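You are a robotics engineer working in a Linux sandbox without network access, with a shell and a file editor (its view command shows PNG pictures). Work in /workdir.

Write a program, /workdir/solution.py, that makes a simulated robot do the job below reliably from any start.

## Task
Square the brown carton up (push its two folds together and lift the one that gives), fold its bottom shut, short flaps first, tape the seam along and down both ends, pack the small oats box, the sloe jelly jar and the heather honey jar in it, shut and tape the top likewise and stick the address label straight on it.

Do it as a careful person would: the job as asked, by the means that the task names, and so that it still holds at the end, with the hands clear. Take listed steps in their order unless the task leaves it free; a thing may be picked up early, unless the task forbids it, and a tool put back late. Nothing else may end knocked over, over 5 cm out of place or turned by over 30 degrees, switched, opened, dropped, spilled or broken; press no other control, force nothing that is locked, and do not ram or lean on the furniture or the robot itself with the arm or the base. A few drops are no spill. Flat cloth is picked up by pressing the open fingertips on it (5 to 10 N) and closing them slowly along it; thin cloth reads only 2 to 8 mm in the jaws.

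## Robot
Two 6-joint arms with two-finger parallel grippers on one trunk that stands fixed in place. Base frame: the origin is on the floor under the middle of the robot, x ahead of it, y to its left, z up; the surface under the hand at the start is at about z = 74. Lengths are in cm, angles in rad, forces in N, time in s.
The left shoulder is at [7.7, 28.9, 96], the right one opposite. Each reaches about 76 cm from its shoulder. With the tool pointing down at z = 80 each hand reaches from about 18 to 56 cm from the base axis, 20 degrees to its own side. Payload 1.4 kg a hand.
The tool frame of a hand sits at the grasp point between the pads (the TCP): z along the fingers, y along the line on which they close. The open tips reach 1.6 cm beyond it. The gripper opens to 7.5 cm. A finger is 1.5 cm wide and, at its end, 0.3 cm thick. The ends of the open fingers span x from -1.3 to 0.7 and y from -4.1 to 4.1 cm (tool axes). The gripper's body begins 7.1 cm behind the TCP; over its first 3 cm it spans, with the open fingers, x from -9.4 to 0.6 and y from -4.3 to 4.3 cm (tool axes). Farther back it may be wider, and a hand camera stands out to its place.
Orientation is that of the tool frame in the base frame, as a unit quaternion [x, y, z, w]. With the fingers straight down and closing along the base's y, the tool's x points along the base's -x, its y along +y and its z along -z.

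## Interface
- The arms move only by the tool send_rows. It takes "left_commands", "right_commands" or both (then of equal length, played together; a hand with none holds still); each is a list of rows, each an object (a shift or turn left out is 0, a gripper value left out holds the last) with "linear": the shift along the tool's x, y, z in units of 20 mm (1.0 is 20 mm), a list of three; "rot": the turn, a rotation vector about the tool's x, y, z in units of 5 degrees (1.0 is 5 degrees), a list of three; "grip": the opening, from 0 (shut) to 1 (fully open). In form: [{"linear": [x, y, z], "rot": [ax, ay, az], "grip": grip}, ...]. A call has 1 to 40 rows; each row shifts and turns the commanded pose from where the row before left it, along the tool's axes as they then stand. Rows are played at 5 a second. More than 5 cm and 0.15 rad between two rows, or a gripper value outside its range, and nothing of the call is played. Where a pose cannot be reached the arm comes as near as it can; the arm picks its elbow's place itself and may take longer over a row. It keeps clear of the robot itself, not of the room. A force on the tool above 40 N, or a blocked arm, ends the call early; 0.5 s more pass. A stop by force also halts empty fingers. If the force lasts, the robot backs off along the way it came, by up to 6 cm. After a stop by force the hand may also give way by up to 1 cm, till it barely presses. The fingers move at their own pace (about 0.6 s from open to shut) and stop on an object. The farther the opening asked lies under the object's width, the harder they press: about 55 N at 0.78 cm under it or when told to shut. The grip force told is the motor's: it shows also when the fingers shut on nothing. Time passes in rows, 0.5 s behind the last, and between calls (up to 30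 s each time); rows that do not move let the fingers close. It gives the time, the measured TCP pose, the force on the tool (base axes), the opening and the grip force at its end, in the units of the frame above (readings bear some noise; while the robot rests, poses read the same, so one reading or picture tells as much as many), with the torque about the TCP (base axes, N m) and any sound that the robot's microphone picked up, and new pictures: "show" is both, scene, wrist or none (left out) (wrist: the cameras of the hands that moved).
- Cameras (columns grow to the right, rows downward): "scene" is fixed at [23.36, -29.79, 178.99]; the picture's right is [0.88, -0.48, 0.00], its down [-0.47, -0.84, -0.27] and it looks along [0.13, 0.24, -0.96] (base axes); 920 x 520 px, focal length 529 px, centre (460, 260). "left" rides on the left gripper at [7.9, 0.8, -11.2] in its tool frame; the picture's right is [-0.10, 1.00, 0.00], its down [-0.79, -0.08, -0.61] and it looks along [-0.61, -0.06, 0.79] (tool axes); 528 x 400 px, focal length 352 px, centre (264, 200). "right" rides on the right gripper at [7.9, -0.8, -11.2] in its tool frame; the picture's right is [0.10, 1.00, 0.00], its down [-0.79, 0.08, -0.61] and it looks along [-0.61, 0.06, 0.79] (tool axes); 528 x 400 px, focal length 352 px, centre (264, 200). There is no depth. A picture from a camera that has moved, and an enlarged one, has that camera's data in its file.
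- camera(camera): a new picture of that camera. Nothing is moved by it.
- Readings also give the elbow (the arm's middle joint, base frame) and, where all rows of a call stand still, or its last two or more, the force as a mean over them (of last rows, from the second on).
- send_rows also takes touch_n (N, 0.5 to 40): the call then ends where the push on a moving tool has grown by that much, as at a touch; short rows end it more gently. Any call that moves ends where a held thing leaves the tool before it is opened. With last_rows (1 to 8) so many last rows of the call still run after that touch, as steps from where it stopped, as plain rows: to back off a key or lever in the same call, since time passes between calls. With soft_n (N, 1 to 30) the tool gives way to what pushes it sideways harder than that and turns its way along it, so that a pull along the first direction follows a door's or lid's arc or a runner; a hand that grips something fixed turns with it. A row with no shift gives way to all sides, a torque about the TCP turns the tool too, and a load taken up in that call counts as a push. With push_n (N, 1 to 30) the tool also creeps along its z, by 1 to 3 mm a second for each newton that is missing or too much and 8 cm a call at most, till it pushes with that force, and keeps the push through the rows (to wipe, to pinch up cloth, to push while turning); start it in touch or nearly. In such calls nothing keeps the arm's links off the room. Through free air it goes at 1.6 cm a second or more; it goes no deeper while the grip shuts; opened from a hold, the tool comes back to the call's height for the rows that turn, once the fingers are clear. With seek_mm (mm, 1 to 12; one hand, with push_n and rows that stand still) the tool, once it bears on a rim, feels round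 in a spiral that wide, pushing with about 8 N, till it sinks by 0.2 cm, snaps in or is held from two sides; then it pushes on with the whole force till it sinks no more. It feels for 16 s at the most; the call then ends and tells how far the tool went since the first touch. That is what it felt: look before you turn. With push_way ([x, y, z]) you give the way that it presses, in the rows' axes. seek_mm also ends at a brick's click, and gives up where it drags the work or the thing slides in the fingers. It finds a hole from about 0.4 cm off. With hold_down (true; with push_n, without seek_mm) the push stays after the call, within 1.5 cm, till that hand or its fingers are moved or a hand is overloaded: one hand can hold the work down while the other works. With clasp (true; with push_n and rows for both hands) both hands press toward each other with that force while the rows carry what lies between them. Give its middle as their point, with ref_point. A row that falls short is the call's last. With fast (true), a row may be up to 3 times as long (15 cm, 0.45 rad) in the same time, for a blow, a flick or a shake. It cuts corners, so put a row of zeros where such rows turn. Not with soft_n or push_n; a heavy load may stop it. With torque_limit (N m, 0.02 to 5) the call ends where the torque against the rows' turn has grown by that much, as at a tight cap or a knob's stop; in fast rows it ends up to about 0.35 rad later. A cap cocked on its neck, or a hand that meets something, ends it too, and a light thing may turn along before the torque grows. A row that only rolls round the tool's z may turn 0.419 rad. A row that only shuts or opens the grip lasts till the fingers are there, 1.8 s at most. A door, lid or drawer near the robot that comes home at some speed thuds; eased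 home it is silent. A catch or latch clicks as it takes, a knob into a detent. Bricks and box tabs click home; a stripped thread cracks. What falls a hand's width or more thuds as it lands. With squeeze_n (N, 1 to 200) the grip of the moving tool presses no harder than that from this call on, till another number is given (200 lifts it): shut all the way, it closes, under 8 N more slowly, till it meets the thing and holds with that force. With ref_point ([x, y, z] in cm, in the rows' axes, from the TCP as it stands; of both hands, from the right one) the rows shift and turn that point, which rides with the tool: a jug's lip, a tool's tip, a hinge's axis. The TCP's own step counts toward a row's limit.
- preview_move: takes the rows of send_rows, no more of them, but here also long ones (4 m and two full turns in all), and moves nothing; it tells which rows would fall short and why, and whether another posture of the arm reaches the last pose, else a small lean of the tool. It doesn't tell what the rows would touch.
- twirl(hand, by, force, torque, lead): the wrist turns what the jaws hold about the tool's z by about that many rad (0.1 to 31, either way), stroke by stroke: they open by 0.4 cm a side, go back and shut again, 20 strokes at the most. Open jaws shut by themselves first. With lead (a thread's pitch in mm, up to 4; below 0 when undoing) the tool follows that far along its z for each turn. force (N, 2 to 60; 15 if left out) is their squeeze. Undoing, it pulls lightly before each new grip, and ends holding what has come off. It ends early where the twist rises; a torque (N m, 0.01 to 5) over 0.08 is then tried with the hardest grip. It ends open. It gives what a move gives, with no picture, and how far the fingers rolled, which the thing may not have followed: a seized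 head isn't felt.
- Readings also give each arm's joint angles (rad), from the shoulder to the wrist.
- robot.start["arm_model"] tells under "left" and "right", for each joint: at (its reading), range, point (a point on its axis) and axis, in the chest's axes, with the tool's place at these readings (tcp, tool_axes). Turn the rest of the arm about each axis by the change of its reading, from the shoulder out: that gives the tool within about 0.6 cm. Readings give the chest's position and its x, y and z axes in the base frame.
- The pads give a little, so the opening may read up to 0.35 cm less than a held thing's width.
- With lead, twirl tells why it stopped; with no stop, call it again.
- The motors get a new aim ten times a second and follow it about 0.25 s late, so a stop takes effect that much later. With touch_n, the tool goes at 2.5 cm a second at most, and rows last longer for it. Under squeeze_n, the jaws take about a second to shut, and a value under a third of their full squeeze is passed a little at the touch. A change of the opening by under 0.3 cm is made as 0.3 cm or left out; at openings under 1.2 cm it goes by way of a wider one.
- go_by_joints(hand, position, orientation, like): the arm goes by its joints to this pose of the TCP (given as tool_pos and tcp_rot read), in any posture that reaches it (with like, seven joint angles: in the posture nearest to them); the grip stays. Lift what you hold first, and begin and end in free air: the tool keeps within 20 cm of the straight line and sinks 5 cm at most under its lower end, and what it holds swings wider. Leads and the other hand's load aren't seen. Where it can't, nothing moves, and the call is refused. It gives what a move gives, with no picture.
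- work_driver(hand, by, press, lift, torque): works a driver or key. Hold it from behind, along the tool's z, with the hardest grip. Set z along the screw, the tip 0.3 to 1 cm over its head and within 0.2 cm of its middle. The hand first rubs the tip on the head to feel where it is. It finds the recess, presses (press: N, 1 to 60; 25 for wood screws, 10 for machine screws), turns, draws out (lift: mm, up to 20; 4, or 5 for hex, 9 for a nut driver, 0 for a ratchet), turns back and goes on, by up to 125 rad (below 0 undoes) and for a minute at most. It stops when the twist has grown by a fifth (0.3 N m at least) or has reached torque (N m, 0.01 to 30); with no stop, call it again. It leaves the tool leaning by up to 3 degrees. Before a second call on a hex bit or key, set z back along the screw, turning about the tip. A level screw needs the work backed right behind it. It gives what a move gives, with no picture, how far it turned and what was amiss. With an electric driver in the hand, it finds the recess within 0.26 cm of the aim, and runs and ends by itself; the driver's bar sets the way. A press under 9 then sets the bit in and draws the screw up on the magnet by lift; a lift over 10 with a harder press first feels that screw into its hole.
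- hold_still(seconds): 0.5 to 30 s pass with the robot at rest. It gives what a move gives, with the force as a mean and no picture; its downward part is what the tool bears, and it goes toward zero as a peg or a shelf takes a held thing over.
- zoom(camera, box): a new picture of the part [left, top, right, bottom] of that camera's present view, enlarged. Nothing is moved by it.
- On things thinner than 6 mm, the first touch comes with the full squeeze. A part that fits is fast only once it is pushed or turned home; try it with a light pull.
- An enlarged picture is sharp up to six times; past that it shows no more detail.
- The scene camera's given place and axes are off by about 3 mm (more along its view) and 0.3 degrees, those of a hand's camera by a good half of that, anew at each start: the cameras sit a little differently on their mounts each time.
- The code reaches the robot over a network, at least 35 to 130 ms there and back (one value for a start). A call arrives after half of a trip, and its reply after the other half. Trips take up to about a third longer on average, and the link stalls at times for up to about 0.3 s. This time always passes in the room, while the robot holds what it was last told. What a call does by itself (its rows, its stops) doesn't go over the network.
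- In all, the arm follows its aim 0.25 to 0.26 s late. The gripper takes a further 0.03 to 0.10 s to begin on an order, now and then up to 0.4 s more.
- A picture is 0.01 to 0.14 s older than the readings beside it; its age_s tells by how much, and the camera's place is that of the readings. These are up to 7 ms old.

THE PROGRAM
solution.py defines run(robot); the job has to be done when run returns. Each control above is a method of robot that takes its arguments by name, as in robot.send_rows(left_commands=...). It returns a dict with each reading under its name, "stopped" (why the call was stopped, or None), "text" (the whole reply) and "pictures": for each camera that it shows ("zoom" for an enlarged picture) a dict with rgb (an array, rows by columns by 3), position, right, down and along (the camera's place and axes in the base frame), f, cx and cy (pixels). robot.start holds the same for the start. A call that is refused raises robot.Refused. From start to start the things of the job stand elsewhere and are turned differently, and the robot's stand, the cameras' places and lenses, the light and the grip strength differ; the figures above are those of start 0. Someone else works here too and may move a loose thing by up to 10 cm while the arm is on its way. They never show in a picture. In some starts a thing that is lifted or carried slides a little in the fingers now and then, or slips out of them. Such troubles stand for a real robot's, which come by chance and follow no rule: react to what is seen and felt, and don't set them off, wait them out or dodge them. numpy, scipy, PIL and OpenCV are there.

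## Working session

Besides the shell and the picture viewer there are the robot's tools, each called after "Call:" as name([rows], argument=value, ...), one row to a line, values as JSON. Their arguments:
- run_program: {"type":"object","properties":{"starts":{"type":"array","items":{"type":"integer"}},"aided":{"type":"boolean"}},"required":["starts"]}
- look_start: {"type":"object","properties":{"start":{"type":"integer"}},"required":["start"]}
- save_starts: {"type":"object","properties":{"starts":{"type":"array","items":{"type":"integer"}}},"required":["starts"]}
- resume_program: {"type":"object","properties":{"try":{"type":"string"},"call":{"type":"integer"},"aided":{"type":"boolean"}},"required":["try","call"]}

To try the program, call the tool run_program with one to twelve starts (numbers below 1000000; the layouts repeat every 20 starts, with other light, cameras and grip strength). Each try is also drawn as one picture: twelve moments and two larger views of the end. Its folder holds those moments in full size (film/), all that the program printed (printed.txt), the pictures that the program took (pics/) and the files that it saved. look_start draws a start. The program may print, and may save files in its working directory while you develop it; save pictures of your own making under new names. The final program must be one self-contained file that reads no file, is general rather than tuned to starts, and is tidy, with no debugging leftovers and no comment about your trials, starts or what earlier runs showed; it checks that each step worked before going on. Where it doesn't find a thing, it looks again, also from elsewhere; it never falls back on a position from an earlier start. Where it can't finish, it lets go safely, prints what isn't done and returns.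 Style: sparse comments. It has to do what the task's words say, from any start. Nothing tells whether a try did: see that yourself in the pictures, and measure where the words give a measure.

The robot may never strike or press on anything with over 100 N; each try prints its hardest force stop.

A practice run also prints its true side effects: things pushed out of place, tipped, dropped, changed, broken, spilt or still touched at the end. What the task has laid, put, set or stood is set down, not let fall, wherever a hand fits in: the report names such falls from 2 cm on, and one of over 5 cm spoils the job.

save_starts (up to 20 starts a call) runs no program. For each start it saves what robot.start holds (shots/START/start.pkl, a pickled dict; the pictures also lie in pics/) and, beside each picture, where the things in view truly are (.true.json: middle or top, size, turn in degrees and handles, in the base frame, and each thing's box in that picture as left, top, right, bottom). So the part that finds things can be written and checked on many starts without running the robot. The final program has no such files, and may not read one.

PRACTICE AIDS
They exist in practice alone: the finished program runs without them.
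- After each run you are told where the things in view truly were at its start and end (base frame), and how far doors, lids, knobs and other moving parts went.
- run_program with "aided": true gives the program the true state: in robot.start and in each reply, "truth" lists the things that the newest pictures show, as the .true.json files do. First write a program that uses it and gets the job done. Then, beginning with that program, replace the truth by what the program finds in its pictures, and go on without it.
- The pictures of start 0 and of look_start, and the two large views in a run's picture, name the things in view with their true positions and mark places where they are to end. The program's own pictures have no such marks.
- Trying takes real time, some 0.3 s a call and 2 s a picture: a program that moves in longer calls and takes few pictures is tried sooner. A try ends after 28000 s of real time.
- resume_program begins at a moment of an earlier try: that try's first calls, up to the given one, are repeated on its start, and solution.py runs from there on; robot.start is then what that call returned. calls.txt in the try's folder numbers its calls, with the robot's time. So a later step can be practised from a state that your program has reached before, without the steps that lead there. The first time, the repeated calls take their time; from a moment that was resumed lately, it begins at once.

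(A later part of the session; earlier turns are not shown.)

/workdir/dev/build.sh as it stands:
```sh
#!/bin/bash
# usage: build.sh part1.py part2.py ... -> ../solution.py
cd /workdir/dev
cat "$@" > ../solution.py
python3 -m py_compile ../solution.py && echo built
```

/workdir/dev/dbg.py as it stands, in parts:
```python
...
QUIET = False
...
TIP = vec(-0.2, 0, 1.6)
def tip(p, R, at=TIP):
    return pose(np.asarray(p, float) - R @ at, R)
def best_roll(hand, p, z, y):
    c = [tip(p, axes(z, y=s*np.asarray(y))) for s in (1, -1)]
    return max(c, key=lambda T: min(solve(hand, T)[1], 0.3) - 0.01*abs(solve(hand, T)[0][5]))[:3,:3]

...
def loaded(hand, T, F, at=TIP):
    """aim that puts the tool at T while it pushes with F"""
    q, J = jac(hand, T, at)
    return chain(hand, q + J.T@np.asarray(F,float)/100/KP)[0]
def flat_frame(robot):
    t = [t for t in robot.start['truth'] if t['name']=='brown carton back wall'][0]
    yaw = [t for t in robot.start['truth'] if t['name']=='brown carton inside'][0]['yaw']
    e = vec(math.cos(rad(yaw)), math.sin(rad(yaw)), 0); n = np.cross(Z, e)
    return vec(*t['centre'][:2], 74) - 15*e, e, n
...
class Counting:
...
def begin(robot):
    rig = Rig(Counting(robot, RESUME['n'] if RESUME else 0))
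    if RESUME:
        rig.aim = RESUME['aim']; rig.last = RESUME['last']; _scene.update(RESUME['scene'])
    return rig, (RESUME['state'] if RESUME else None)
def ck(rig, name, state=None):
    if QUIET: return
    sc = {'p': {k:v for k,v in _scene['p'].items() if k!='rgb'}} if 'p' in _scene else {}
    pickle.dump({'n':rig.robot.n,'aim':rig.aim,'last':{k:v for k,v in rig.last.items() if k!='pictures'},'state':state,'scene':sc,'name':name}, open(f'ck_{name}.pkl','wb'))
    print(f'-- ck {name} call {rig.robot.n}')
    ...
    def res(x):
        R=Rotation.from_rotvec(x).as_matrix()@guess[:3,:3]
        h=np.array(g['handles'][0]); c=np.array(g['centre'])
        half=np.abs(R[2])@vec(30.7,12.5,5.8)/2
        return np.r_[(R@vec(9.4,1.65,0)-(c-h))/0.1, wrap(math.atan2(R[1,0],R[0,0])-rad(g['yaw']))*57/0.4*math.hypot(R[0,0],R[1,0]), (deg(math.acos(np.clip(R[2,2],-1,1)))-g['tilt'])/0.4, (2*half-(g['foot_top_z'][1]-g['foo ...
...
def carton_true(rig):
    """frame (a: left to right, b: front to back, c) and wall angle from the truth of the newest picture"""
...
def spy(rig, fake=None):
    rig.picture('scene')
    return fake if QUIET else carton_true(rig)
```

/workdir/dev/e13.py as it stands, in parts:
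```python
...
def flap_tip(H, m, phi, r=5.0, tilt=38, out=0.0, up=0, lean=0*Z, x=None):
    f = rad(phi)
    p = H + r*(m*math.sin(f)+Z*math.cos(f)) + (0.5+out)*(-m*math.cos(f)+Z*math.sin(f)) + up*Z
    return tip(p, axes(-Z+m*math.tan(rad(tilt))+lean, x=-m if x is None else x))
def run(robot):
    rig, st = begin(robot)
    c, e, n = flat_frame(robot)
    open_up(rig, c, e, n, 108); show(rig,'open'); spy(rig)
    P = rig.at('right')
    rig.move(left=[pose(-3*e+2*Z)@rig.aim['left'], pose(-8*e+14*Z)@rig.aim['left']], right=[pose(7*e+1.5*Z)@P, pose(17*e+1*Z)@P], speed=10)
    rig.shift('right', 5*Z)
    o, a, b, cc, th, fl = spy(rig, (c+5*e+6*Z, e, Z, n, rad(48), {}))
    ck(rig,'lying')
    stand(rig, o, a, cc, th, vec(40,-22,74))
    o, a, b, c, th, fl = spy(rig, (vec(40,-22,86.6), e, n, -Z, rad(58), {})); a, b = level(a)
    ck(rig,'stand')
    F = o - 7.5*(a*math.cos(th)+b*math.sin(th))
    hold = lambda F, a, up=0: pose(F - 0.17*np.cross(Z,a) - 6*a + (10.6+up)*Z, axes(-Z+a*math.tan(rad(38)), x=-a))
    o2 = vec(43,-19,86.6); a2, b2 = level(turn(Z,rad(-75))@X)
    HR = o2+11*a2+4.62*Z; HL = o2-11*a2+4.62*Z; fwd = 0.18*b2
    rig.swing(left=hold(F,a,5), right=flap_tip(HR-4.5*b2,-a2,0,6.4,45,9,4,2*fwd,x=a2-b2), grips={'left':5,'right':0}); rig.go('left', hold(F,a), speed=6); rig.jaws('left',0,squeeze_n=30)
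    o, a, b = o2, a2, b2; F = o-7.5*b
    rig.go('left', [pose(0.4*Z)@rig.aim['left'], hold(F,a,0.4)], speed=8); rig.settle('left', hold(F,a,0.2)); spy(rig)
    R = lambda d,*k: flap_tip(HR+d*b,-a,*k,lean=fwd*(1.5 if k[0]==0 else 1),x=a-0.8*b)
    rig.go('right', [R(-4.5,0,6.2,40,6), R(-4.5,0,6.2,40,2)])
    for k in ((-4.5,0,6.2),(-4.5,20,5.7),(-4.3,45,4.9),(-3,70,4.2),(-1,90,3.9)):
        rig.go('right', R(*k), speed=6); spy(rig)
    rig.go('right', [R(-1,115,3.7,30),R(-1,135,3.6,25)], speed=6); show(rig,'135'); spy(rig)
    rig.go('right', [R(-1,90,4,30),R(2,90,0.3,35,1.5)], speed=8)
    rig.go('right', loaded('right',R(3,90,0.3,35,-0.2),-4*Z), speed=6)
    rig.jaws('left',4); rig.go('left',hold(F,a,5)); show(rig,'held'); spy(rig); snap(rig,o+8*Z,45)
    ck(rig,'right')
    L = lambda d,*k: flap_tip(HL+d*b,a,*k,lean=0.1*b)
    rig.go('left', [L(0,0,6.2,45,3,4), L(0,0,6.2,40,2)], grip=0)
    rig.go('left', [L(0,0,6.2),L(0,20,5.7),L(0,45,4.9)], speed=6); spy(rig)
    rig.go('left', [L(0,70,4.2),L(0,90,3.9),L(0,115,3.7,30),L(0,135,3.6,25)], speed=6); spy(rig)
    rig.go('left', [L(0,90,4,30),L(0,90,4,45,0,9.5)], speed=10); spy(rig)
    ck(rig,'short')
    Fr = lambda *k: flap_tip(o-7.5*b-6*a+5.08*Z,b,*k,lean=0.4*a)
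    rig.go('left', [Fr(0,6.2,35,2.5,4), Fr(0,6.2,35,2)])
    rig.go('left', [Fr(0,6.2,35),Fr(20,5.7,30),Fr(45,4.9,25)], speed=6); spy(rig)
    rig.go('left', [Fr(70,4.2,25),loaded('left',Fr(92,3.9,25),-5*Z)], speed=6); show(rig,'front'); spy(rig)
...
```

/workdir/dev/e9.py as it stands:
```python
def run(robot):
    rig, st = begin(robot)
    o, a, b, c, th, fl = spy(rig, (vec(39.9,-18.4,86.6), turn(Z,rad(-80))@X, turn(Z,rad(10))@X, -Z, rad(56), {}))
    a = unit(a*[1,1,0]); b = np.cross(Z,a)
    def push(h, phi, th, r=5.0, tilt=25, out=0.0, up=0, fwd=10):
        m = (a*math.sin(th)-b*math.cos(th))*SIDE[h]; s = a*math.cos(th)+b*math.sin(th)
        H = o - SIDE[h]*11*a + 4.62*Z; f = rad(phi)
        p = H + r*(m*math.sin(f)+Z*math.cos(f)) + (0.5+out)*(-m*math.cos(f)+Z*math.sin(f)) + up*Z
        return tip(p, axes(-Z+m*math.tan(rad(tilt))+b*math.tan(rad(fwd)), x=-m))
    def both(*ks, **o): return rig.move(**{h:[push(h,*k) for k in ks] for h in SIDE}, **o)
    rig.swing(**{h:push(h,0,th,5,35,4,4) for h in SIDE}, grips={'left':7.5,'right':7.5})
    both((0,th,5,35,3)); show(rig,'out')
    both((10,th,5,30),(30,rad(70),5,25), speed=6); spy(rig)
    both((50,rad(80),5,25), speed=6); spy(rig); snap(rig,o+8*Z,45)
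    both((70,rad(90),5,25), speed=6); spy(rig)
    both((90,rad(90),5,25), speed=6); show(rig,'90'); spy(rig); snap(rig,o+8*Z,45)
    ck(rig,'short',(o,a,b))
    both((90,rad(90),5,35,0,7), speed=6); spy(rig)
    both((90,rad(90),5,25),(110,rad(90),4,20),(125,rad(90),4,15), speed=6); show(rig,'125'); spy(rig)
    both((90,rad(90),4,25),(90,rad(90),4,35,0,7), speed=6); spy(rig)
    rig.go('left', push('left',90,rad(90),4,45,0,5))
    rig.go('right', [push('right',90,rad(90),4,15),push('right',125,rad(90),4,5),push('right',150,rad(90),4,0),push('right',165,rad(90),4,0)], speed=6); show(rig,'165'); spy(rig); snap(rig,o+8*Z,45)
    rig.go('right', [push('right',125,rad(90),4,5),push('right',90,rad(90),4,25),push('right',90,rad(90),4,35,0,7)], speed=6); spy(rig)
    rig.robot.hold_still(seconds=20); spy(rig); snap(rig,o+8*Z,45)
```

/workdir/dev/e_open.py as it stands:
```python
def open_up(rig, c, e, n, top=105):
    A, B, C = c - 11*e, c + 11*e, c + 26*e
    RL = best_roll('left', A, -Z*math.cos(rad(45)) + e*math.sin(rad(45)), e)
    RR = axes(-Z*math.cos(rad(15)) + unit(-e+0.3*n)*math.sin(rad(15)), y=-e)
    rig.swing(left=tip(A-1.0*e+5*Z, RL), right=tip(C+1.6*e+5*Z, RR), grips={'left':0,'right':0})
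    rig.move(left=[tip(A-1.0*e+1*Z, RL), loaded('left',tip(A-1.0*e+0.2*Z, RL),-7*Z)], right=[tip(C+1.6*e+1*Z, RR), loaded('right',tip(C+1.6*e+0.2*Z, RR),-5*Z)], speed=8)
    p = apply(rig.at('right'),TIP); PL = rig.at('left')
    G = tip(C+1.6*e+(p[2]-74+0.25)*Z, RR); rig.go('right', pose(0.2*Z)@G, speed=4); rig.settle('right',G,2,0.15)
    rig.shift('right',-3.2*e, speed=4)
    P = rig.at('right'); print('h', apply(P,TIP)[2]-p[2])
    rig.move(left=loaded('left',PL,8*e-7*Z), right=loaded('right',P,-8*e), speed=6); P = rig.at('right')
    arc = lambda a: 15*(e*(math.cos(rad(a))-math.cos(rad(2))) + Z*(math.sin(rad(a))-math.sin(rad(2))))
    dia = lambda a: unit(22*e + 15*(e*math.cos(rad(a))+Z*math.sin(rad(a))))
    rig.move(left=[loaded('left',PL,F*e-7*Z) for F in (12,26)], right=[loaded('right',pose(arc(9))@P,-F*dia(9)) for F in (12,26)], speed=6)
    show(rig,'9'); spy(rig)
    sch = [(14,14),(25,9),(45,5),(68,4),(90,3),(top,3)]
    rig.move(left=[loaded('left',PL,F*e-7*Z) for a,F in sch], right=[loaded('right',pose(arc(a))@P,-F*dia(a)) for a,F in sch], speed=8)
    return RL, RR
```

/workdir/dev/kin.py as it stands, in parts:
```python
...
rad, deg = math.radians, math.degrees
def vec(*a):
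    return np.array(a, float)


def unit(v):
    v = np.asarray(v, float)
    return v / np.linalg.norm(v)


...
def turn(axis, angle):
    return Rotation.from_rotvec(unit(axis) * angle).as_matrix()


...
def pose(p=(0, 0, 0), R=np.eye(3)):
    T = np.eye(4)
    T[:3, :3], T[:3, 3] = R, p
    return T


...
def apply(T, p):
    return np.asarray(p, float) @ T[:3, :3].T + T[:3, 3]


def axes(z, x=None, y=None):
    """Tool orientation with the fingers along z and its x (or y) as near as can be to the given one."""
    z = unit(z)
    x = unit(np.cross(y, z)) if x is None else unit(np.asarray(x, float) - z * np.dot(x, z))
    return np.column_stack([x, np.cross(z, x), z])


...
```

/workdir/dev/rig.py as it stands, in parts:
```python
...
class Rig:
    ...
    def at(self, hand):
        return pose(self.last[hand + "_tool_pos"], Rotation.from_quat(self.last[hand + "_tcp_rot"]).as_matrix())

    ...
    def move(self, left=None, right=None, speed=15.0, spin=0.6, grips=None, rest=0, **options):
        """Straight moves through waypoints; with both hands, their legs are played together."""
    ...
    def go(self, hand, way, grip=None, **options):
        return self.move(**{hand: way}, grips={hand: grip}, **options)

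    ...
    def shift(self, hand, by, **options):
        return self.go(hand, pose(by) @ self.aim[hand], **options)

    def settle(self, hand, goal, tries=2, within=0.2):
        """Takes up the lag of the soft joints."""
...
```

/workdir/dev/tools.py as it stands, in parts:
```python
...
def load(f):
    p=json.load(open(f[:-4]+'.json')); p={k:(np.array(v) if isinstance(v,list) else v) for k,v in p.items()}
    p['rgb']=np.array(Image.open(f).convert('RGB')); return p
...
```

View /workdir/runs/025_start13/film.png

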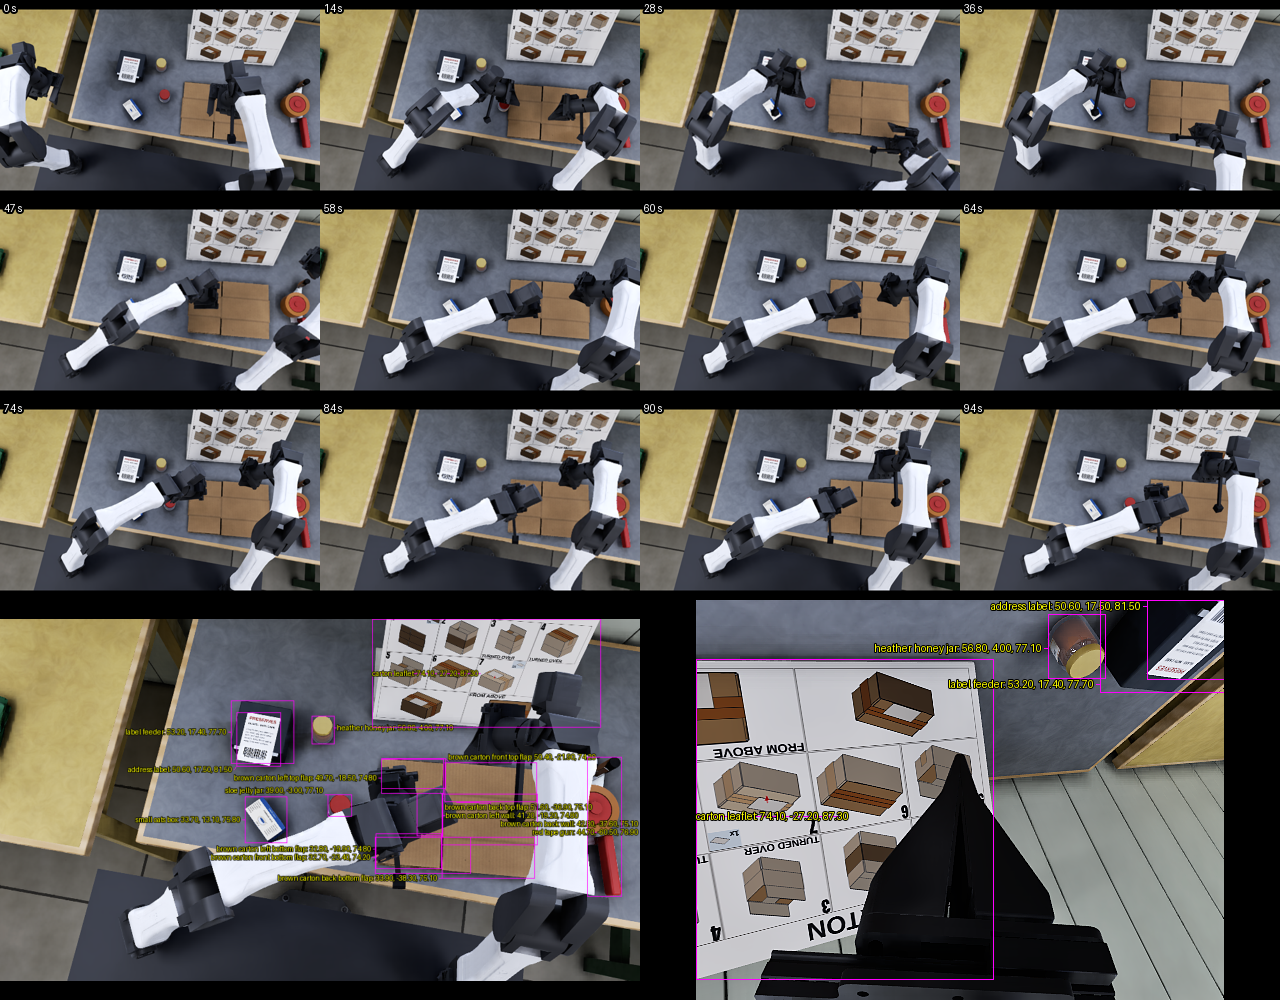

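```bash
cd /workdir/dev; python3 - <<'E'
s=open('e13.py').read()
s=s.replace("    ck(rig,'lying')\n","    ck(rig,'lying')\n    if th < 0.4: return\n").replace("    ck(rig,'stand')\n","    ck(rig,'stand')\n    if c[2] > -0.9: return\n")
s=s.replace("vec(40,-22,74)","vec(38,-20,74)").replace("vec(43,-19,86.6)","vec(40,-17,86.6)").replace("rad(-75)","rad(-80)")
s=s.replace("R(-4.5,0,6.2,40,6)","pose(3*b)@flap_tip(HR-4.5*b,-a,0,6.2,40,6,lean=0.6*b,x=a-0.8*b)").replace("1.5 if k[0]==0 else 1","2 if k[0]<30 else 1.3")
s=s.replace("    ck(rig,'right')\n","    ck(rig,'right')\n    if not QUIET and carton_true(rig)[5].get('rB',90) < 60: return\n")
open('e13.py','w').write(s)
E
./build.sh kin.py rig.py dbg.py e_open.py e13.py; python3 mock.py 18
```

```text
built
h 0.25
0.09000000000000001 1 55
MOCK call 28 right room 0.00 [-0.52  0.59  1.    1.53  0.82 -1.45] [ 45.8 -43.2 101.1]
mock time 81 calls 73
```

Call:
run_program(starts=[18], aided=true)

```text
start 18: the program ran to its end; ended at 22 s after 14 calls; force stops 0; side effects: none; picture: runs/026_start18/film.png
truly, at the start (base frame, cm): brown carton middle [35.8, -14.1, 74.2], turned -90.0 degrees; small oats box middle [36.4, 14.4, 75.8], turned -87.0 degrees; brown carton inside top [31.3, -14.1, 81.8], turned -90.0 degrees; sloe jelly jar middle [28.1, 10.5, 77.1], turned -88.0 degrees; heather honey jar middle [25.6, 23.6, 77.1], turned 91.0 degrees; address label middle [51.6, 17.3, 81.5], turned -62.0 degrees; brown carton left bottom flap middle [27.3, -10.6, 74.8], turned to 0.0 degrees (shut 90.0, open 0.0); brown carton left wall middle [35.8, -10.6, 74.8], turned to 2.0 degrees (shut 90.0, open 0.0); brown carton front bottom flap middle [26.9, -14.1, 74.2], turned to 0.0 degrees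 (shut 90.0, open 0.0); brown carton left top flap middle [44.3, -10.6, 74.8], turned to 0.0 degrees (shut 90.0, open 0.0); brown carton front top flap middle [44.7, -14.1, 74.2], turned to 0.0 degrees (shut 90.0, open 0.0); brown carton back bottom flap middle [27.0, -29.1, 75.1], turned to 0.0 degrees (shut 90.0, open 0.0); brown carton back wall middle [35.9, -29.1, 75.1], turned to 178.0 degrees (shut 90.0, open 0.0); brown carton back top flap middle [44.7, -29.1, 75.1], turned to 0.0 degrees (shut 90.0, open 0.0); label feeder middle [53.9, 18.5, 77.7], turned -62.0 degrees; carton leaflet middle [68.9, -29.4, 87.3], turned -89.0 degrees
truly, at the end (base frame, cm): brown carton middle [37.0, -9.7, 74.2], turned -85.0 degrees; small oats box middle [36.4, 14.4, 75.8], turned -87.0 degrees; brown carton inside top [32.6, -10.1, 81.9], turned -85.0 degrees; sloe jelly jar middle [28.1, 10.5, 77.1], turned -88.0 degrees; heather honey jar middle [25.6, 23.6, 77.1], turned 91.0 degrees; address label middle [51.6, 17.3, 81.5], turned -62.0 degrees; brown carton left wall middle [36.7, -6.2, 74.8], turned to 2.0 degrees (shut 90.0, open 0.0); brown carton left bottom flap middle [28.3, -6.9, 74.8], turned to 0.2 degrees (shut 90.0, open 0.0); brown carton left top flap middle [45.2, -5.5, 74.8], turned to 0.2 degrees (shut 90.0, open 0.0); red tape gun middle [40.3, -56.8, 76.9], turned 19.0 degrees; brown carton front bottom flap middle [28.2, -10.4, 74.2], turned to -0.0 degrees (shut 90.0, open 0.0); label feeder middle [53.9, 18.5, 77.7], turned -62.0 degrees; brown carton front top flap middle [45.9, -9.0, 74.2], turned to -0.0 degrees (shut 90.0, open 0.0); brown carton right wall middle [38.5, -28.2, 74.4], turned to 2.0 degrees (shut 90.0, open 0.0); brown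 carton right top flap middle [47.0, -27.5, 74.4], turned to -0.1 degrees (shut 90.0, open 0.0); brown carton back wall middle [38.2, -24.7, 75.1], turned to 178.0 degrees (shut 90.0, open 0.0)
truly, parts that move: brown carton left bottom flap turns from 90 (shut) to 0 (open) degrees: 0 at the start, 0 to 0.2 on the way, 0.2 at the end; brown carton left wall turns from 90 (shut) to 0 (open) degrees: 2 at the start, 2 to 2.1 on the way, 2 at the end; brown carton front bottom flap turns from 90 (shut) to 0 (open) degrees: 0 at the start, 0 to 0 on the way, -0 at the end; brown carton left top flap turns from 90 (shut) to 0 (open) degrees: 0 at the start, 0 to 0.2 on the way, 0.2 at the end; brown carton front top flap turns from 90 (shut) to 0 (open) degrees: 0 at the start, 0 to 0 on the way, -0 at the end; brown carton back bottom flap turns from 90 (shut) to 0 (open) degrees: 0 at the start, 0 to 0.5 on the way, 0.5 at the end; brown carton back wall turns from 90 (shut) to 0 (open) degrees: 178 at the start, 178 to 178 on the way, 178 at the end; brown carton back top flap turns from 90 (shut) to 0 (open) degrees: 0 at the start, 0 to 0.5 on the way, 0.5 at the end
h 0.2242839321756236
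[11.8] 9 | l [35.4 -1.2 75.7] e[ 0.2  6.1 -4. ] r16.2 F[ 0 23  6] w0.00 | r [ 34.8 -38.1  77.6] e[  3.7 -11.   -3.9] r29.6 F[  1 -24   0] w0.00
   carton o[ 35.8 -19.8  75.4] yaw-90 c[1.   0.01 0.  ] th2.1 cost0.01 fB=0 kB=0 lB=0 fT=0 kT=0 lT=0
[16.5] open | l [35.3  2.  75.4] e[0.6 1.7 2.1] r4.5 F[ 0 15 14] w0.00 | r [ 39.7 -30.5  91.5] e[  4.5 -12.2   1.9] r30.2 F[  3 -29  12] w0.00
   carton o[ 38.5 -14.7  82.7] yaw-82 c[0.99 0.14 0.01] th2.2 cost0.02 fB=0 kB=0 lB=0 fT=0 kT=0 lT=0
   carton o[ 37.6 -17.2  74.7] yaw-85 c[1.   0.08 0.  ] th2.0 cost0.01 fB=-0 kB=0 lB=0 fT=-0 kT=0 lT=0
-- ck lying call 14
```

```bash
cd /workdir/dev; cat > e7.py <<'E'

def run(robot):
    import io, contextlib
    rig, st = begin(robot)
    c, e, n = flat_frame(robot)
    def sp():
        with contextlib.redirect_stdout(io.StringIO()): return spy(rig,(c+7.5*e,e,Z,n,0.03,{}))
    first = True; res = []
    for lt, tilt, h, mode in ((45,15,0.25,'y'),(45,0,0.25,'y'),(45,-12,0.25,'y'),(45,25,0.3,'x'),(45,5,0.3,'f'),(45,20,0.65,'y'),(25,0,0.25,'y')):
        A, C = c-11*e, c+26*e
        RL = best_roll('left', c-11*e, -Z*math.cos(rad(lt)) + e*math.sin(rad(lt)), e)
        z = -Z - e*math.tan(rad(tilt)) + 0.1*n
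        RR = axes(z, y=-e) if mode == 'y' else axes(z, x=e) if mode == 'x' else axes(-Z+e*math.tan(rad(15))+0.1*n, x=-e)
        out = 1.6 if mode == 'y' else 2.4
        (rig.swing if first else rig.move)(left=tip(A-1.0*e+4*Z, RL), right=tip(C+out*e+4*Z, RR), grips={'left':0,'right':0}); first = False
        rig.move(left=[tip(A-1.0*e+1*Z, RL), loaded('left',tip(A-1.0*e+0.2*Z, RL),-7*Z)], right=[tip(C+out*e+1*Z, RR), loaded('right',tip(C+out*e+0.2*Z, RR),-5*Z)], speed=8)
        p = apply(rig.at('right'),TIP); PL = rig.at('left')
        G = tip(C+out*e+(p[2]-74+h)*Z, RR); rig.go('right', pose(0.2*Z)@G, speed=4); rig.settle('right',G,2,0.15)
        rig.shift('right',-(out+1.6)*e, speed=4)
        P = rig.at('right'); got = apply(P,TIP)[2]-p[2]
        rig.move(left=loaded('left',PL,8*e-7*Z), right=loaded('right',P,-8*e), speed=6); P = rig.at('right')
        for F in (9,13,17,21,26,31,36):
            rig.move(left=loaded('left',PL,F*e-7*Z), right=loaded('right',pose(1.8*Z)@P,-F*(e+0.06*Z)), speed=6)
            o,a,b,cc,th,_ = sp()
            if th > rad(4): break
        res.append(f"{lt}/{tilt}{mode}/h{got:.2f}: F{F} th{deg(th):.0f} z{o[2]-74.7:.1f}")
        rig.move(left=[loaded('left',PL,-5*Z),pose(-0.5*e+2*Z)@PL], right=[P,pose(1.5*e+1*Z)@P], speed=8)
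        o,a,b,cc,th,_ = sp()
        e = unit(a*[1,1,0]); n = np.cross(Z,e); c = o-7.5*e*math.cos(th); c[2] = 74
    print(' | '.join(res))
E
./build.sh kin.py rig.py dbg.py e7.py; python3 mock.py 18 | tail -8;  python3 mock.py 0 | tail -3
```

```text
built
MOCK call 77 right room 0.03 [-0.33  0.5   2.21  0.85  0.74 -2.03] [ 31.3 -28.4  78.9]
MOCK call 79 right room 0.03 [-0.31  0.51  2.21  0.89  0.68 -2.03] [ 30.7 -27.   79.5]
MOCK call 81 right room 0.03 [-0.29  0.51  2.23  0.93  0.61 -2.03] [ 30.  -25.3  80.4]
MOCK call 83 right room 0.03 [-0.28  0.52  2.24  0.98  0.53 -2.03] [ 29.4 -23.8  81.4]
MOCK call 85 right room 0.03 [-0.26  0.52  2.25  1.02  0.45 -2.03] [ 28.9 -22.3  82.5]
MOCK call 87 right room -0.02 [-0.43  0.53  2.14  0.71  1.01 -2.08] [ 34.2 -36.9  76.3]
45/15y/h0.25: F36 th2 z-0.7 | 45/0y/h0.25: F36 th2 z-0.7 | 45/-12y/h0.25: F36 th2 z-0.7 | 45/25x/h0.30: F36 th2 z-0.7 | 45/5f/h0.30: F36 th2 z-0.7 | 45/20y/h0.65: F36 th2 z-0.7 | 25/0y/h0.25: F36 th2 z-0.7
mock time 140 calls 154
MOCK call 89 right room -1.03 [-0.47  0.55  2.    0.98  1.41  3.09] [ 33.4 -40.8  77.7]
45/15y/h0.25: F36 th2 z-0.7 | 45/0y/h0.25: F36 th2 z-0.7 | 45/-12y/h0.25: F36 th2 z-0.7 | 45/25x/h0.30: F36 th2 z-0.7 | 45/5f/h0.30: F36 th2 z-0.7 | 45/20y/h0.65: F36 th2 z-0.7 | 25/0y/h0.25: F36 th2 z-0.7
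mock time 137 calls 154
```

Call:
run_program(starts=[18], aided=true)

```text
start 18: the program ran to its end; ended at 143 s after 155 calls; force stops 0; side effects: none; picture: runs/027_start18/film.png
truly, at the start (base frame, cm): brown carton middle [35.8, -14.1, 74.2], turned -90.0 degrees; small oats box middle [36.4, 14.4, 75.8], turned -87.0 degrees; brown carton inside top [31.3, -14.1, 81.8], turned -90.0 degrees; sloe jelly jar middle [28.1, 10.5, 77.1], turned -88.0 degrees; heather honey jar middle [25.6, 23.6, 77.1], turned 91.0 degrees; address label middle [51.6, 17.3, 81.5], turned -62.0 degrees; brown carton left bottom flap middle [27.3, -10.6, 74.8], turned to 0.0 degrees (shut 90.0, open 0.0); brown carton left wall middle [35.8, -10.6, 74.8], turned to 2.0 degrees (shut 90.0, open 0.0); brown carton front bottom flap middle [26.9, -14.1, 74.2], turned to 0.0 degrees (shut 90.0, open 0.0); brown carton left top flap middle [44.3, -10.6, 74.8], turned to 0.0 degrees (shut 90.0, open 0.0); brown carton front top flap middle [44.7, -14.1, 74.2], turned to 0.0 degrees (shut 90.0, open 0.0); brown carton back bottom flap middle [27.0, -29.1, 75.1], turned to 0.0 degrees (shut 90.0, open 0.0); brown carton back wall middle [35.9, -29.1, 75.1], turned to 178.0 degrees (shut 90.0, open 0.0); brown carton back top flap middle [44.7, -29.1, 75.1], turned to 0.0 degrees (shut 90.0, open 0.0); label feeder middle [53.9, 18.5, 77.7], turned -62.0 degrees; carton leaflet middle [68.9, -29.4, 87.3], turned -89.0 degrees
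truly, at the end (base frame, cm): brown carton middle [37.3, -16.5, 74.2], turned -100.0 degrees; small oats box middle [36.4, 14.4, 75.8], turned -87.0 degrees; brown carton inside top [32.9, -15.7, 81.8], turned -100.0 degrees; sloe jelly jar middle [28.1, 10.5, 77.1], turned -88.0 degrees; heather honey jar middle [25.6, 23.6, 77.1], turned 91.0 degrees; address label middle [51.6, 17.3, 81.5], turned -62.0 degrees; brown carton left wall middle [37.9, -13.0, 74.8], turned to 2.0 degrees (shut 90.0, open 0.0); brown carton right wall middle [34.1, -34.7, 74.4], turned to 2.0 degrees (shut 90.0, open 0.0); brown carton left bottom flap middle [29.5, -11.6, 74.8], turned to 0.3 degrees (shut 90.0, open 0.0); brown carton left top flap middle [46.3, -14.5, 74.8], turned to 0.3 degrees (shut 90.0, open 0.0); brown carton back wall middle [34.7, -31.2, 75.1], turned to 178.0 degrees (shut 90.0, open 0.0); brown carton right bottom flap middle [25.7, -33.2, 74.4], turned to -0.1 degrees (shut 90.0, open 0.0); red tape gun middle [40.3, -56.8, 76.9], turned 19.0 degrees; brown carton front bottom flap middle [28.5, -14.9, 74.2], turned to 0.0 degrees (shut 90.0, open 0.0); brown carton back top flap middle [43.4, -32.8, 75.1], turned to 0.3 degrees (shut 90.0, open 0.0); brown carton front top flap middle [46.0, -18.0, 74.2], turned to 0.0 degrees (shut 90.0, open 0.0)
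truly, parts that move: brown carton left bottom flap turns from 90 (shut) to 0 (open) degrees: 0 at the start, 0 to 0.3 on the way, 0.3 at the end; brown carton left wall turns from 90 (shut) to 0 (open) degrees: 2 at the start, 2 to 11.1 on the way, 2 at the end; brown carton front bottom flap turns from 90 (shut) to 0 (open) degrees: 0 at the start, -0.1 to 0 on the way, 0 at the end; brown carton left top flap turns from 90 (shut) to 0 (open) degrees: 0 at the start, 0 to 0.3 on the way, 0.3 at the end; brown carton front top flap turns from 90 (shut) to 0 (open) degrees: 0 at the start, 0 to 0 on the way, 0 at the end; brown carton back bottom flap turns from 90 (shut) to 0 (open) degrees: 0 at the start, 0 to 0.3 on the way, 0.3 at the end; brown carton back wall turns from 90 (shut) to 0 (open) degrees: 178 at the start, 168.9 to 178 on the way, 178 at the end; brown carton back top flap turns from 90 (shut) to 0 (open) degrees: 0 at the start, 0 to 0.3 on the way, 0.3 at the end
45/15y/h0.07: F36 th2 z-0.0 | 45/0y/h0.56: F36 th2 z-0.0 | 45/-12y/h0.45: F36 th2 z-0.0 | 45/25x/h0.06: F36 th2 z-0.0 | 45/5f/h-0.30: F36 th2 z-0.0 | 45/20y/h0.16: F36 th2 z-0.0 | 25/0y/h-0.11: F26 th11 z1.1
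```

```bash
cd /workdir/dev; python3 - <<'E'
exec(open('tools.py').read())
import pickle
L=pickle.load(open('/workdir/runs/027_start18/log.pkl','rb'))
TIP=vec(-0.2,0,1.6)
for i,l in enumerate(L[:26]):
    t={x['name']:x for x in l['truth']}
    b=t.get('brown carton back wall')
    print(i, np.round(apply(l['left'],TIP),1), np.round(apply(l['right'],TIP),1), np.round(l['last']['left_contact_force']), np.round(l['last']['right_contact_force']), b and (b['centre'], b['now']), l['last']['stopped'])
E
```

```text
0 [35.6 -1.9 74.3] [ 35.2 -38.   75.6] [1. 9. 9.] [ 2. -9. -2.] ([35.7, -27.3, 75.9], 178.0) None
1 [35.5 -2.  74.4] [ 35.1 -37.9  75.7] [-0. 12.  7.] [  0. -12.  -0.] ([35.6, -27.3, 75.9], 178.0) None
2 [35.6 -2.1 74.4] [ 35.  -37.8  75.8] [-2. 16.  6.] [  1. -16.  -1.] ([35.6, -27.3, 76.0], 178.0) None
3 [35.6 -2.2 74.5] [ 35.  -37.7  75.8] [ 1. 19.  6.] [  0. -20.  -2.] ([35.6, -27.3, 76.0], 178.0) None
4 [35.6 -2.3 74.5] [ 34.9 -37.6  75.9] [ 1. 25.  6.] [ -0. -25.   0.] ([35.6, -27.3, 76.1], 178.0) None
5 [35.6 -2.3 74.6] [ 34.6 -37.3  76. ] [-1. 28.  6.] [  1. -30.  -1.] ([35.7, -27.3, 76.1], 178.0) None
6 [35.5 -1.9 74.4] [ 35.  -38.9  75.5] [1. 1. 0.] [-1.  1.  0.] ([35.7, -27.5, 75.1], 178.0) stopped in row 2 (right hand): the arm was blocked; the commanded pose is now the measured one
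7 [35.8 -1.6 75.7] [ 34.9 -38.   76. ] [ 2. -1. -2.] [-2.  2.  0.] ([35.6, -27.6, 75.1], 178.0) None
8 [35.6 -2.4 74.5] [ 32.9 -26.9  79.4] [1. 1. 1.] [-0. -1. -1.] ([35.6, -27.9, 75.1], 178.0) None
9 [35.5 -3.3 74.8] [ 32.8 -25.3  80.2] [-2.  2.  2.] [ 1. -2. -1.] ([35.6, -28.8, 75.0], 178.0) None
10 [35.4 -4.5 75.8] [ 32.4 -23.8  81. ] [-1.  1.  0.] [-0. -1. -1.] ([35.5, -29.5, 75.1], 178.0) None
11 [35.4 -5.8 76.9] [ 32.2 -22.3  81.9] [ 0. -0. -1.] [ 1. -1. -0.] ([35.5, -29.5, 75.1], 178.0) None
12 [35.1 -7.3 78.2] [ 31.7 -20.4  83. ] [ 1. -1. -1.] [ 2. -2. -0.] ([35.5, -29.5, 75.1], 178.0) None
13 [34.6 -8.5 79.3] [ 31.1 -18.8  84.3] [ 0.  1. -2.] [ 2. -1. -1.] ([35.5, -29.5, 75.1], 178.0) None
14 [34.  -9.6 80.6] [ 30.6 -17.2  85.7] [-1.  1. -1.] [ 2. -2. -0.] ([35.5, -29.5, 75.1], 178.0) None
15 [35.7 -0.7 75.9] [ 34.  -31.8  77.8] [ 2. -2. -3.] [-1.  1.  0.] ([35.5, -29.5, 75.1], 178.0) None
16 [35.5 -3.9 74.4] [ 33.4 -29.2  77.7] [-0.  2.  0.] [-2. -0.  0.] ([35.4, -29.2, 75.0], 178.0) None
17 [35.3 -4.9 74.9] [ 33.3 -27.4  78.1] [-0.  1. -0.] [ 1. -1. -1.] ([35.4, -30.3, 75.0], 178.0) None
18 [35.2 -6.2 75.7] [ 33.  -25.7  78.7] [-2.  1.  0.] [ 1. -1. -1.] ([35.3, -31.7, 75.2], 178.0) None
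19 [35.  -7.6 76.9] [ 32.8 -24.   79.3] [-0.  0.  0.] [-0. -1. -0.] ([35.3, -32.2, 75.1], 178.0) None
20 [34.7 -9.  78.2] [ 32.5 -22.   80.2] [-2.  1. -0.] [ 2. -1.  0.] ([35.3, -32.2, 75.1], 178.0) None
21 [ 34.3 -10.4  79.5] [ 31.9 -20.   81.2] [-1.  1. -1.] [ 3. -0. -1.] ([35.3, -32.2, 75.1], 178.0) None
22 [ 33.9 -11.6  81. ] [ 31.4 -18.2  82.3] [-0.  1. -1.] [ 1. -1. -1.] ([35.3, -32.2, 75.1], 178.0) None
23 [35.8 -2.5 75.8] [ 33.9 -34.2  76.4] [ 1. -1. -2.] [-1.  0. -0.] ([35.3, -32.2, 75.1], 178.0) None
24 [35.8 -6.5 77.1] [ 31.8 -36.4  79.1] [-1.  2.  1.] [ 1.  1. -1.] ([35.3, -32.2, 75.1], 178.0) None
25 [35.9 -6.9 77.3] [ 31.2 -35.5  79.6] [-2.  0.  1.] [ 1. -1. -2.] ([35.3, -32.2, 75.1], 178.0) None
```

View /workdir/runs/027_start18/film.png

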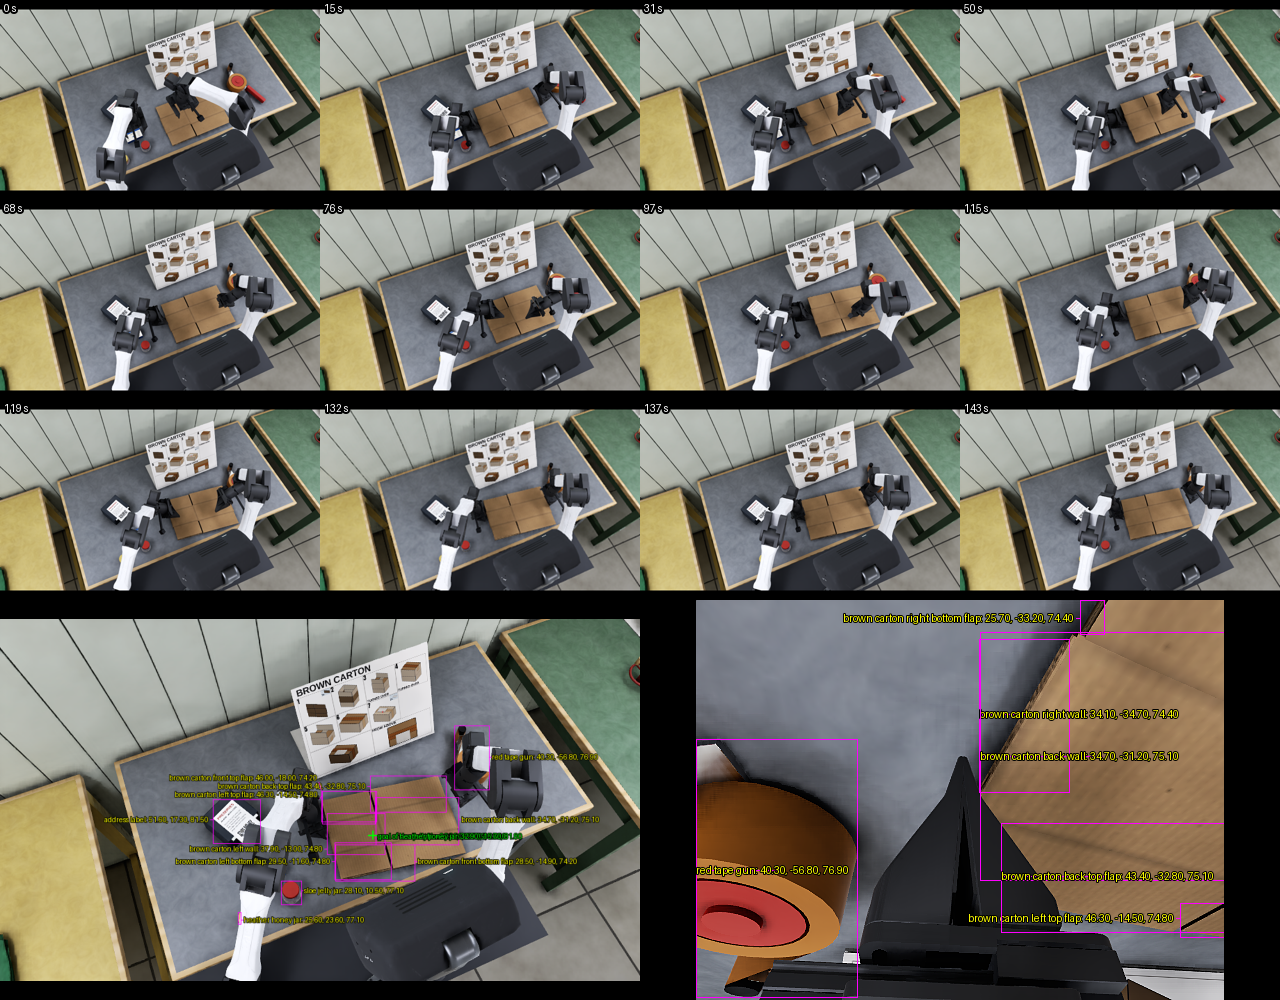

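```bash
cd /workdir/dev; cat > e7.py <<'E'

def run(robot):
    import io, contextlib
    rig, st = begin(robot)
    c, e, n = flat_frame(robot)
    def sp():
        with contextlib.redirect_stdout(io.StringIO()): return spy(rig,(c+7.5*e,e,Z,n,0.03,{}))
    first = True; res = []
    for lt, tilt, h, mode in ((45,0,0.25,'y'),(45,-12,0.25,'y'),(45,25,0.3,'x'),(45,20,0.7,'y'),(25,0,0.25,'y'),(60,0,0.25,'y')):
        A, C = c-11*e, c+26*e
        RL = best_roll('left', c-11*e, -Z*math.cos(rad(lt)) + e*math.sin(rad(lt)), e)
        z = -Z - e*math.tan(rad(tilt)) + 0.1*n
        RR = axes(z, y=-e) if mode == 'y' else axes(z, x=e-0.3*n)
        out = 3.2
        (rig.swing if first else rig.move)(left=tip(A-1.3*e+4*Z, RL), right=tip(C+out*e+4*Z, RR), grips={'left':0,'right':0}); first = False
        rig.move(left=[tip(A-1.3*e+1*Z, RL), loaded('left',tip(A-1.3*e+0.2*Z, RL),-7*Z)], right=[tip(C+out*e+1*Z, RR), loaded('right',tip(C+out*e+0.2*Z, RR),-6*Z)], speed=8)
        p = apply(rig.at('right'),TIP); PL = rig.at('left')
        G = tip(C+out*e+(p[2]-74+h)*Z, RR); rig.go('right', pose(0.2*Z)@G, speed=4); rig.settle('right',G,2,0.15)
        h0 = apply(rig.at('right'),TIP)[2]-p[2]
        rig.shift('right',-(out+1.8)*e, speed=4)
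        P = rig.at('right'); got = apply(P,TIP)[2]-p[2]
        rig.move(left=loaded('left',PL,8*e-7*Z), right=loaded('right',P,-8*e), speed=6); P1 = rig.at('right')
        note = f"p{p[2]-74:.2f}@{(p-C)@e:.1f} pl{apply(PL,TIP)[2]-74:.2f} h{h0:.2f}>{got:.2f}>{apply(P1,TIP)[2]-p[2]:.2f} in{(apply(P1,TIP)-apply(P,TIP))@e:.1f}"; P = P1
        for F in (9,13,17,21,26,31):
            rig.move(left=loaded('left',PL,F*e-7*Z), right=loaded('right',pose(1.8*Z)@P,-F*(e+0.06*Z)), speed=6)
            o,a,b,cc,th,_ = sp()
            if th > rad(4) or (o[2] < 74.8 and not QUIET): break
        res.append(f"{lt}/{tilt}{mode} {note}: F{F} th{deg(th):.0f} z{o[2]-74.7:.1f}")
        rig.move(left=[loaded('left',PL,-5*Z),pose(-0.5*e+2*Z)@PL], right=[P,pose(1.5*e+1*Z)@P], speed=8)
        o,a,b,cc,th,_ = sp()
        e = unit(a*[1,1,0]); n = np.cross(Z,e); c = o-7.5*e*math.cos(th); c[2] = 74
    print('\n'.join(res))
E
./build.sh kin.py rig.py dbg.py e7.py; python3 mock.py 18 | grep MOCK | tail -4
```

```text
built
```

Call:
run_program(starts=[18], aided=true)

```text
start 18: the program ran to its end; ended at 89 s after 86 calls; force stops 1, the hardest at 40 N; side effects: none; picture: runs/028_start18/film.png
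truly, at the start (base frame, cm): brown carton middle [35.8, -14.1, 74.2], turned -90.0 degrees; small oats box middle [36.4, 14.4, 75.8], turned -87.0 degrees; brown carton inside top [31.3, -14.1, 81.8], turned -90.0 degrees; sloe jelly jar middle [28.1, 10.5, 77.1], turned -88.0 degrees; heather honey jar middle [25.6, 23.6, 77.1], turned 91.0 degrees; address label middle [51.6, 17.3, 81.5], turned -62.0 degrees; brown carton left bottom flap middle [27.3, -10.6, 74.8], turned to 0.0 degrees (shut 90.0, open 0.0); brown carton left wall middle [35.8, -10.6, 74.8], turned to 2.0 degrees (shut 90.0, open 0.0); brown carton front bottom flap middle [26.9, -14.1, 74.2], turned to 0.0 degrees (shut 90.0, open 0.0); brown carton left top flap middle [44.3, -10.6, 74.8], turned to 0.0 degrees (shut 90.0, open 0.0); brown carton front top flap middle [44.7, -14.1, 74.2], turned to 0.0 degrees (shut 90.0, open 0.0); brown carton back bottom flap middle [27.0, -29.1, 75.1], turned to 0.0 degrees (shut 90.0, open 0.0); brown carton back wall middle [35.9, -29.1, 75.1], turned to 178.0 degrees (shut 90.0, open 0.0); brown carton back top flap middle [44.7, -29.1, 75.1], turned to 0.0 degrees (shut 90.0, open 0.0); label feeder middle [53.9, 18.5, 77.7], turned -62.0 degrees; carton leaflet middle [68.9, -29.4, 87.3], turned -89.0 degrees
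truly, at the end (base frame, cm): brown carton middle [34.7, -6.1, 74.2], turned -87.0 degrees; small oats box middle [36.1, 14.9, 75.8], turned -87.0 degrees; brown carton inside top [30.2, -6.3, 81.8], turned -87.0 degrees; sloe jelly jar middle [28.1, 10.5, 77.1], turned -88.0 degrees; heather honey jar middle [25.6, 23.6, 77.1], turned 91.0 degrees; address label middle [51.6, 17.3, 81.5], turned -62.0 degrees; brown carton back wall middle [35.4, -21.1, 75.1], turned to 178.0 degrees (shut 90.0, open 0.0); brown carton left wall middle [34.5, -2.6, 74.8], turned to 2.0 degrees (shut 90.0, open 0.0); brown carton back bottom flap middle [26.6, -21.5, 75.1], turned to 0.1 degrees (shut 90.0, open 0.0); brown carton back top flap middle [44.3, -20.6, 75.1], turned to 0.1 degrees (shut 90.0, open 0.0); brown carton left top flap middle [43.0, -2.2, 74.8], turned to 0.0 degrees (shut 90.0, open 0.0); brown carton left bottom flap middle [26.0, -3.0, 74.8], turned to 0.0 degrees (shut 90.0, open 0.0); brown carton front top flap middle [43.5, -5.6, 74.2], turned to -0.0 degrees (shut 90.0, open 0.0); brown carton front bottom flap middle [25.8, -6.5, 74.2], turned to 0.0 degrees (shut 90.0, open 0.0); label feeder middle [53.9, 18.5, 77.7], turned -62.0 degrees; red tape gun middle [40.3, -56.8, 76.9], turned 19.0 degrees
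truly, parts that move: brown carton left bottom flap turns from 90 (shut) to 0 (open) degrees: 0 at the start, 0 to 0 on the way, 0 at the end; brown carton left wall turns from 90 (shut) to 0 (open) degrees: 2 at the start, 2 to 7.7 on the way, 2 at the end; brown carton front bottom flap turns from 90 (shut) to 0 (open) degrees: 0 at the start, 0 to 0 on the way, 0 at the end; brown carton left top flap turns from 90 (shut) to 0 (open) degrees: 0 at the start, 0 to 0 on the way, 0 at the end; brown carton front top flap turns from 90 (shut) to 0 (open) degrees: 0 at the start, 0 to 0 on the way, -0 at the end; brown carton back bottom flap turns from 90 (shut) to 0 (open) degrees: 0 at the start, 0 to 0.1 on the way, 0.1 at the end; brown carton back wall turns from 90 (shut) to 0 (open) degrees: 178 at the start, 172.3 to 178 on the way, 178 at the end; brown carton back top flap turns from 90 (shut) to 0 (open) degrees: 0 at the start, 0 to 0.1 on the way, 0.1 at the end
45/0y p0.05@2.9 pl0.11 h0.22>0.27>0.28 in-0.8: F21 th8 z0.7
45/-12y p-0.06@2.9 pl0.12 h0.16>0.32>0.25 in-0.3: F21 th7 z0.6
45/25x p0.28@3.3 pl0.09 h0.35>0.40>0.37 in-0.3: F9 th2 z0.1
45/20y p0.35@3.4 pl0.06 h0.84>0.97>1.98 in-3.5: F9 th2 z-0.1
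25/0y p0.00@3.1 pl0.05 h0.17>0.53>0.44 in-0.9: F31 th2 z-0.0
60/0y p2.45@1.2 pl3.50 h0.39>-0.03>0.17 in-3.3: F9 th2 z-0.0
```

```bash
cd /workdir/dev; python3 - <<'E'
s=open('e_open.py').read()
s=s.replace("RR = axes(-Z*math.cos(rad(15)) + unit(-e+0.3*n)*math.sin(rad(15)), y=-e)","RR = axes(-Z+0.05*e+0.1*n, y=-e)").replace("C+1.6*e","C+3.2*e").replace("-3.2*e, speed=4","-5*e, speed=4").replace("(12,26)","(12,28)").replace("A-1.0*e","A-1.3*e")
s=s.replace("right=[loaded('right',pose(arc(a))@P,-F*dia(a)) for a,F in sch]","right=[loaded('right',pose(arc(a))@tip(apply(P,TIP),turn(n,-rad(min(a/2,30)))@P[:3,:3]),-F*dia(a)) for a,F in sch]")
open('e_open.py','w').write(s)
E
python3 - <<'E'
exec(open('/workdir/dev/kin.py').read())
e=-Y;n=np.cross(Z,e);print(n, turn(n,-rad(30))@(-Z))
E
./build.sh kin.py rig.py dbg.py e_open.py e13.py; python3 mock.py 18
```

```text
[1. 0. 0.] [ 0.        -0.5       -0.8660254]
built
h 0.24999999999997158
0.09000000000000001 1 55
MOCK call 28 right room 0.00 [-0.52  0.59  1.    1.53  0.82 -1.45] [ 45.8 -43.2 101.1]
mock time 82 calls 73
```

```bash
cd /workdir/dev; sed -i 's/turn(n,-rad(min(a\/2,30)))/turn(n,rad(min(a\/2,30)))/' e_open.py; ./build.sh kin.py rig.py dbg.py e_open.py e13.py; python3 mock.py 18
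```

```text
built
h 0.24999999999997158
0.09000000000000001 1 55
MOCK call 28 right room 0.00 [-0.52  0.59  1.    1.53  0.82 -1.45] [ 45.8 -43.2 101.1]
mock time 82 calls 73
```

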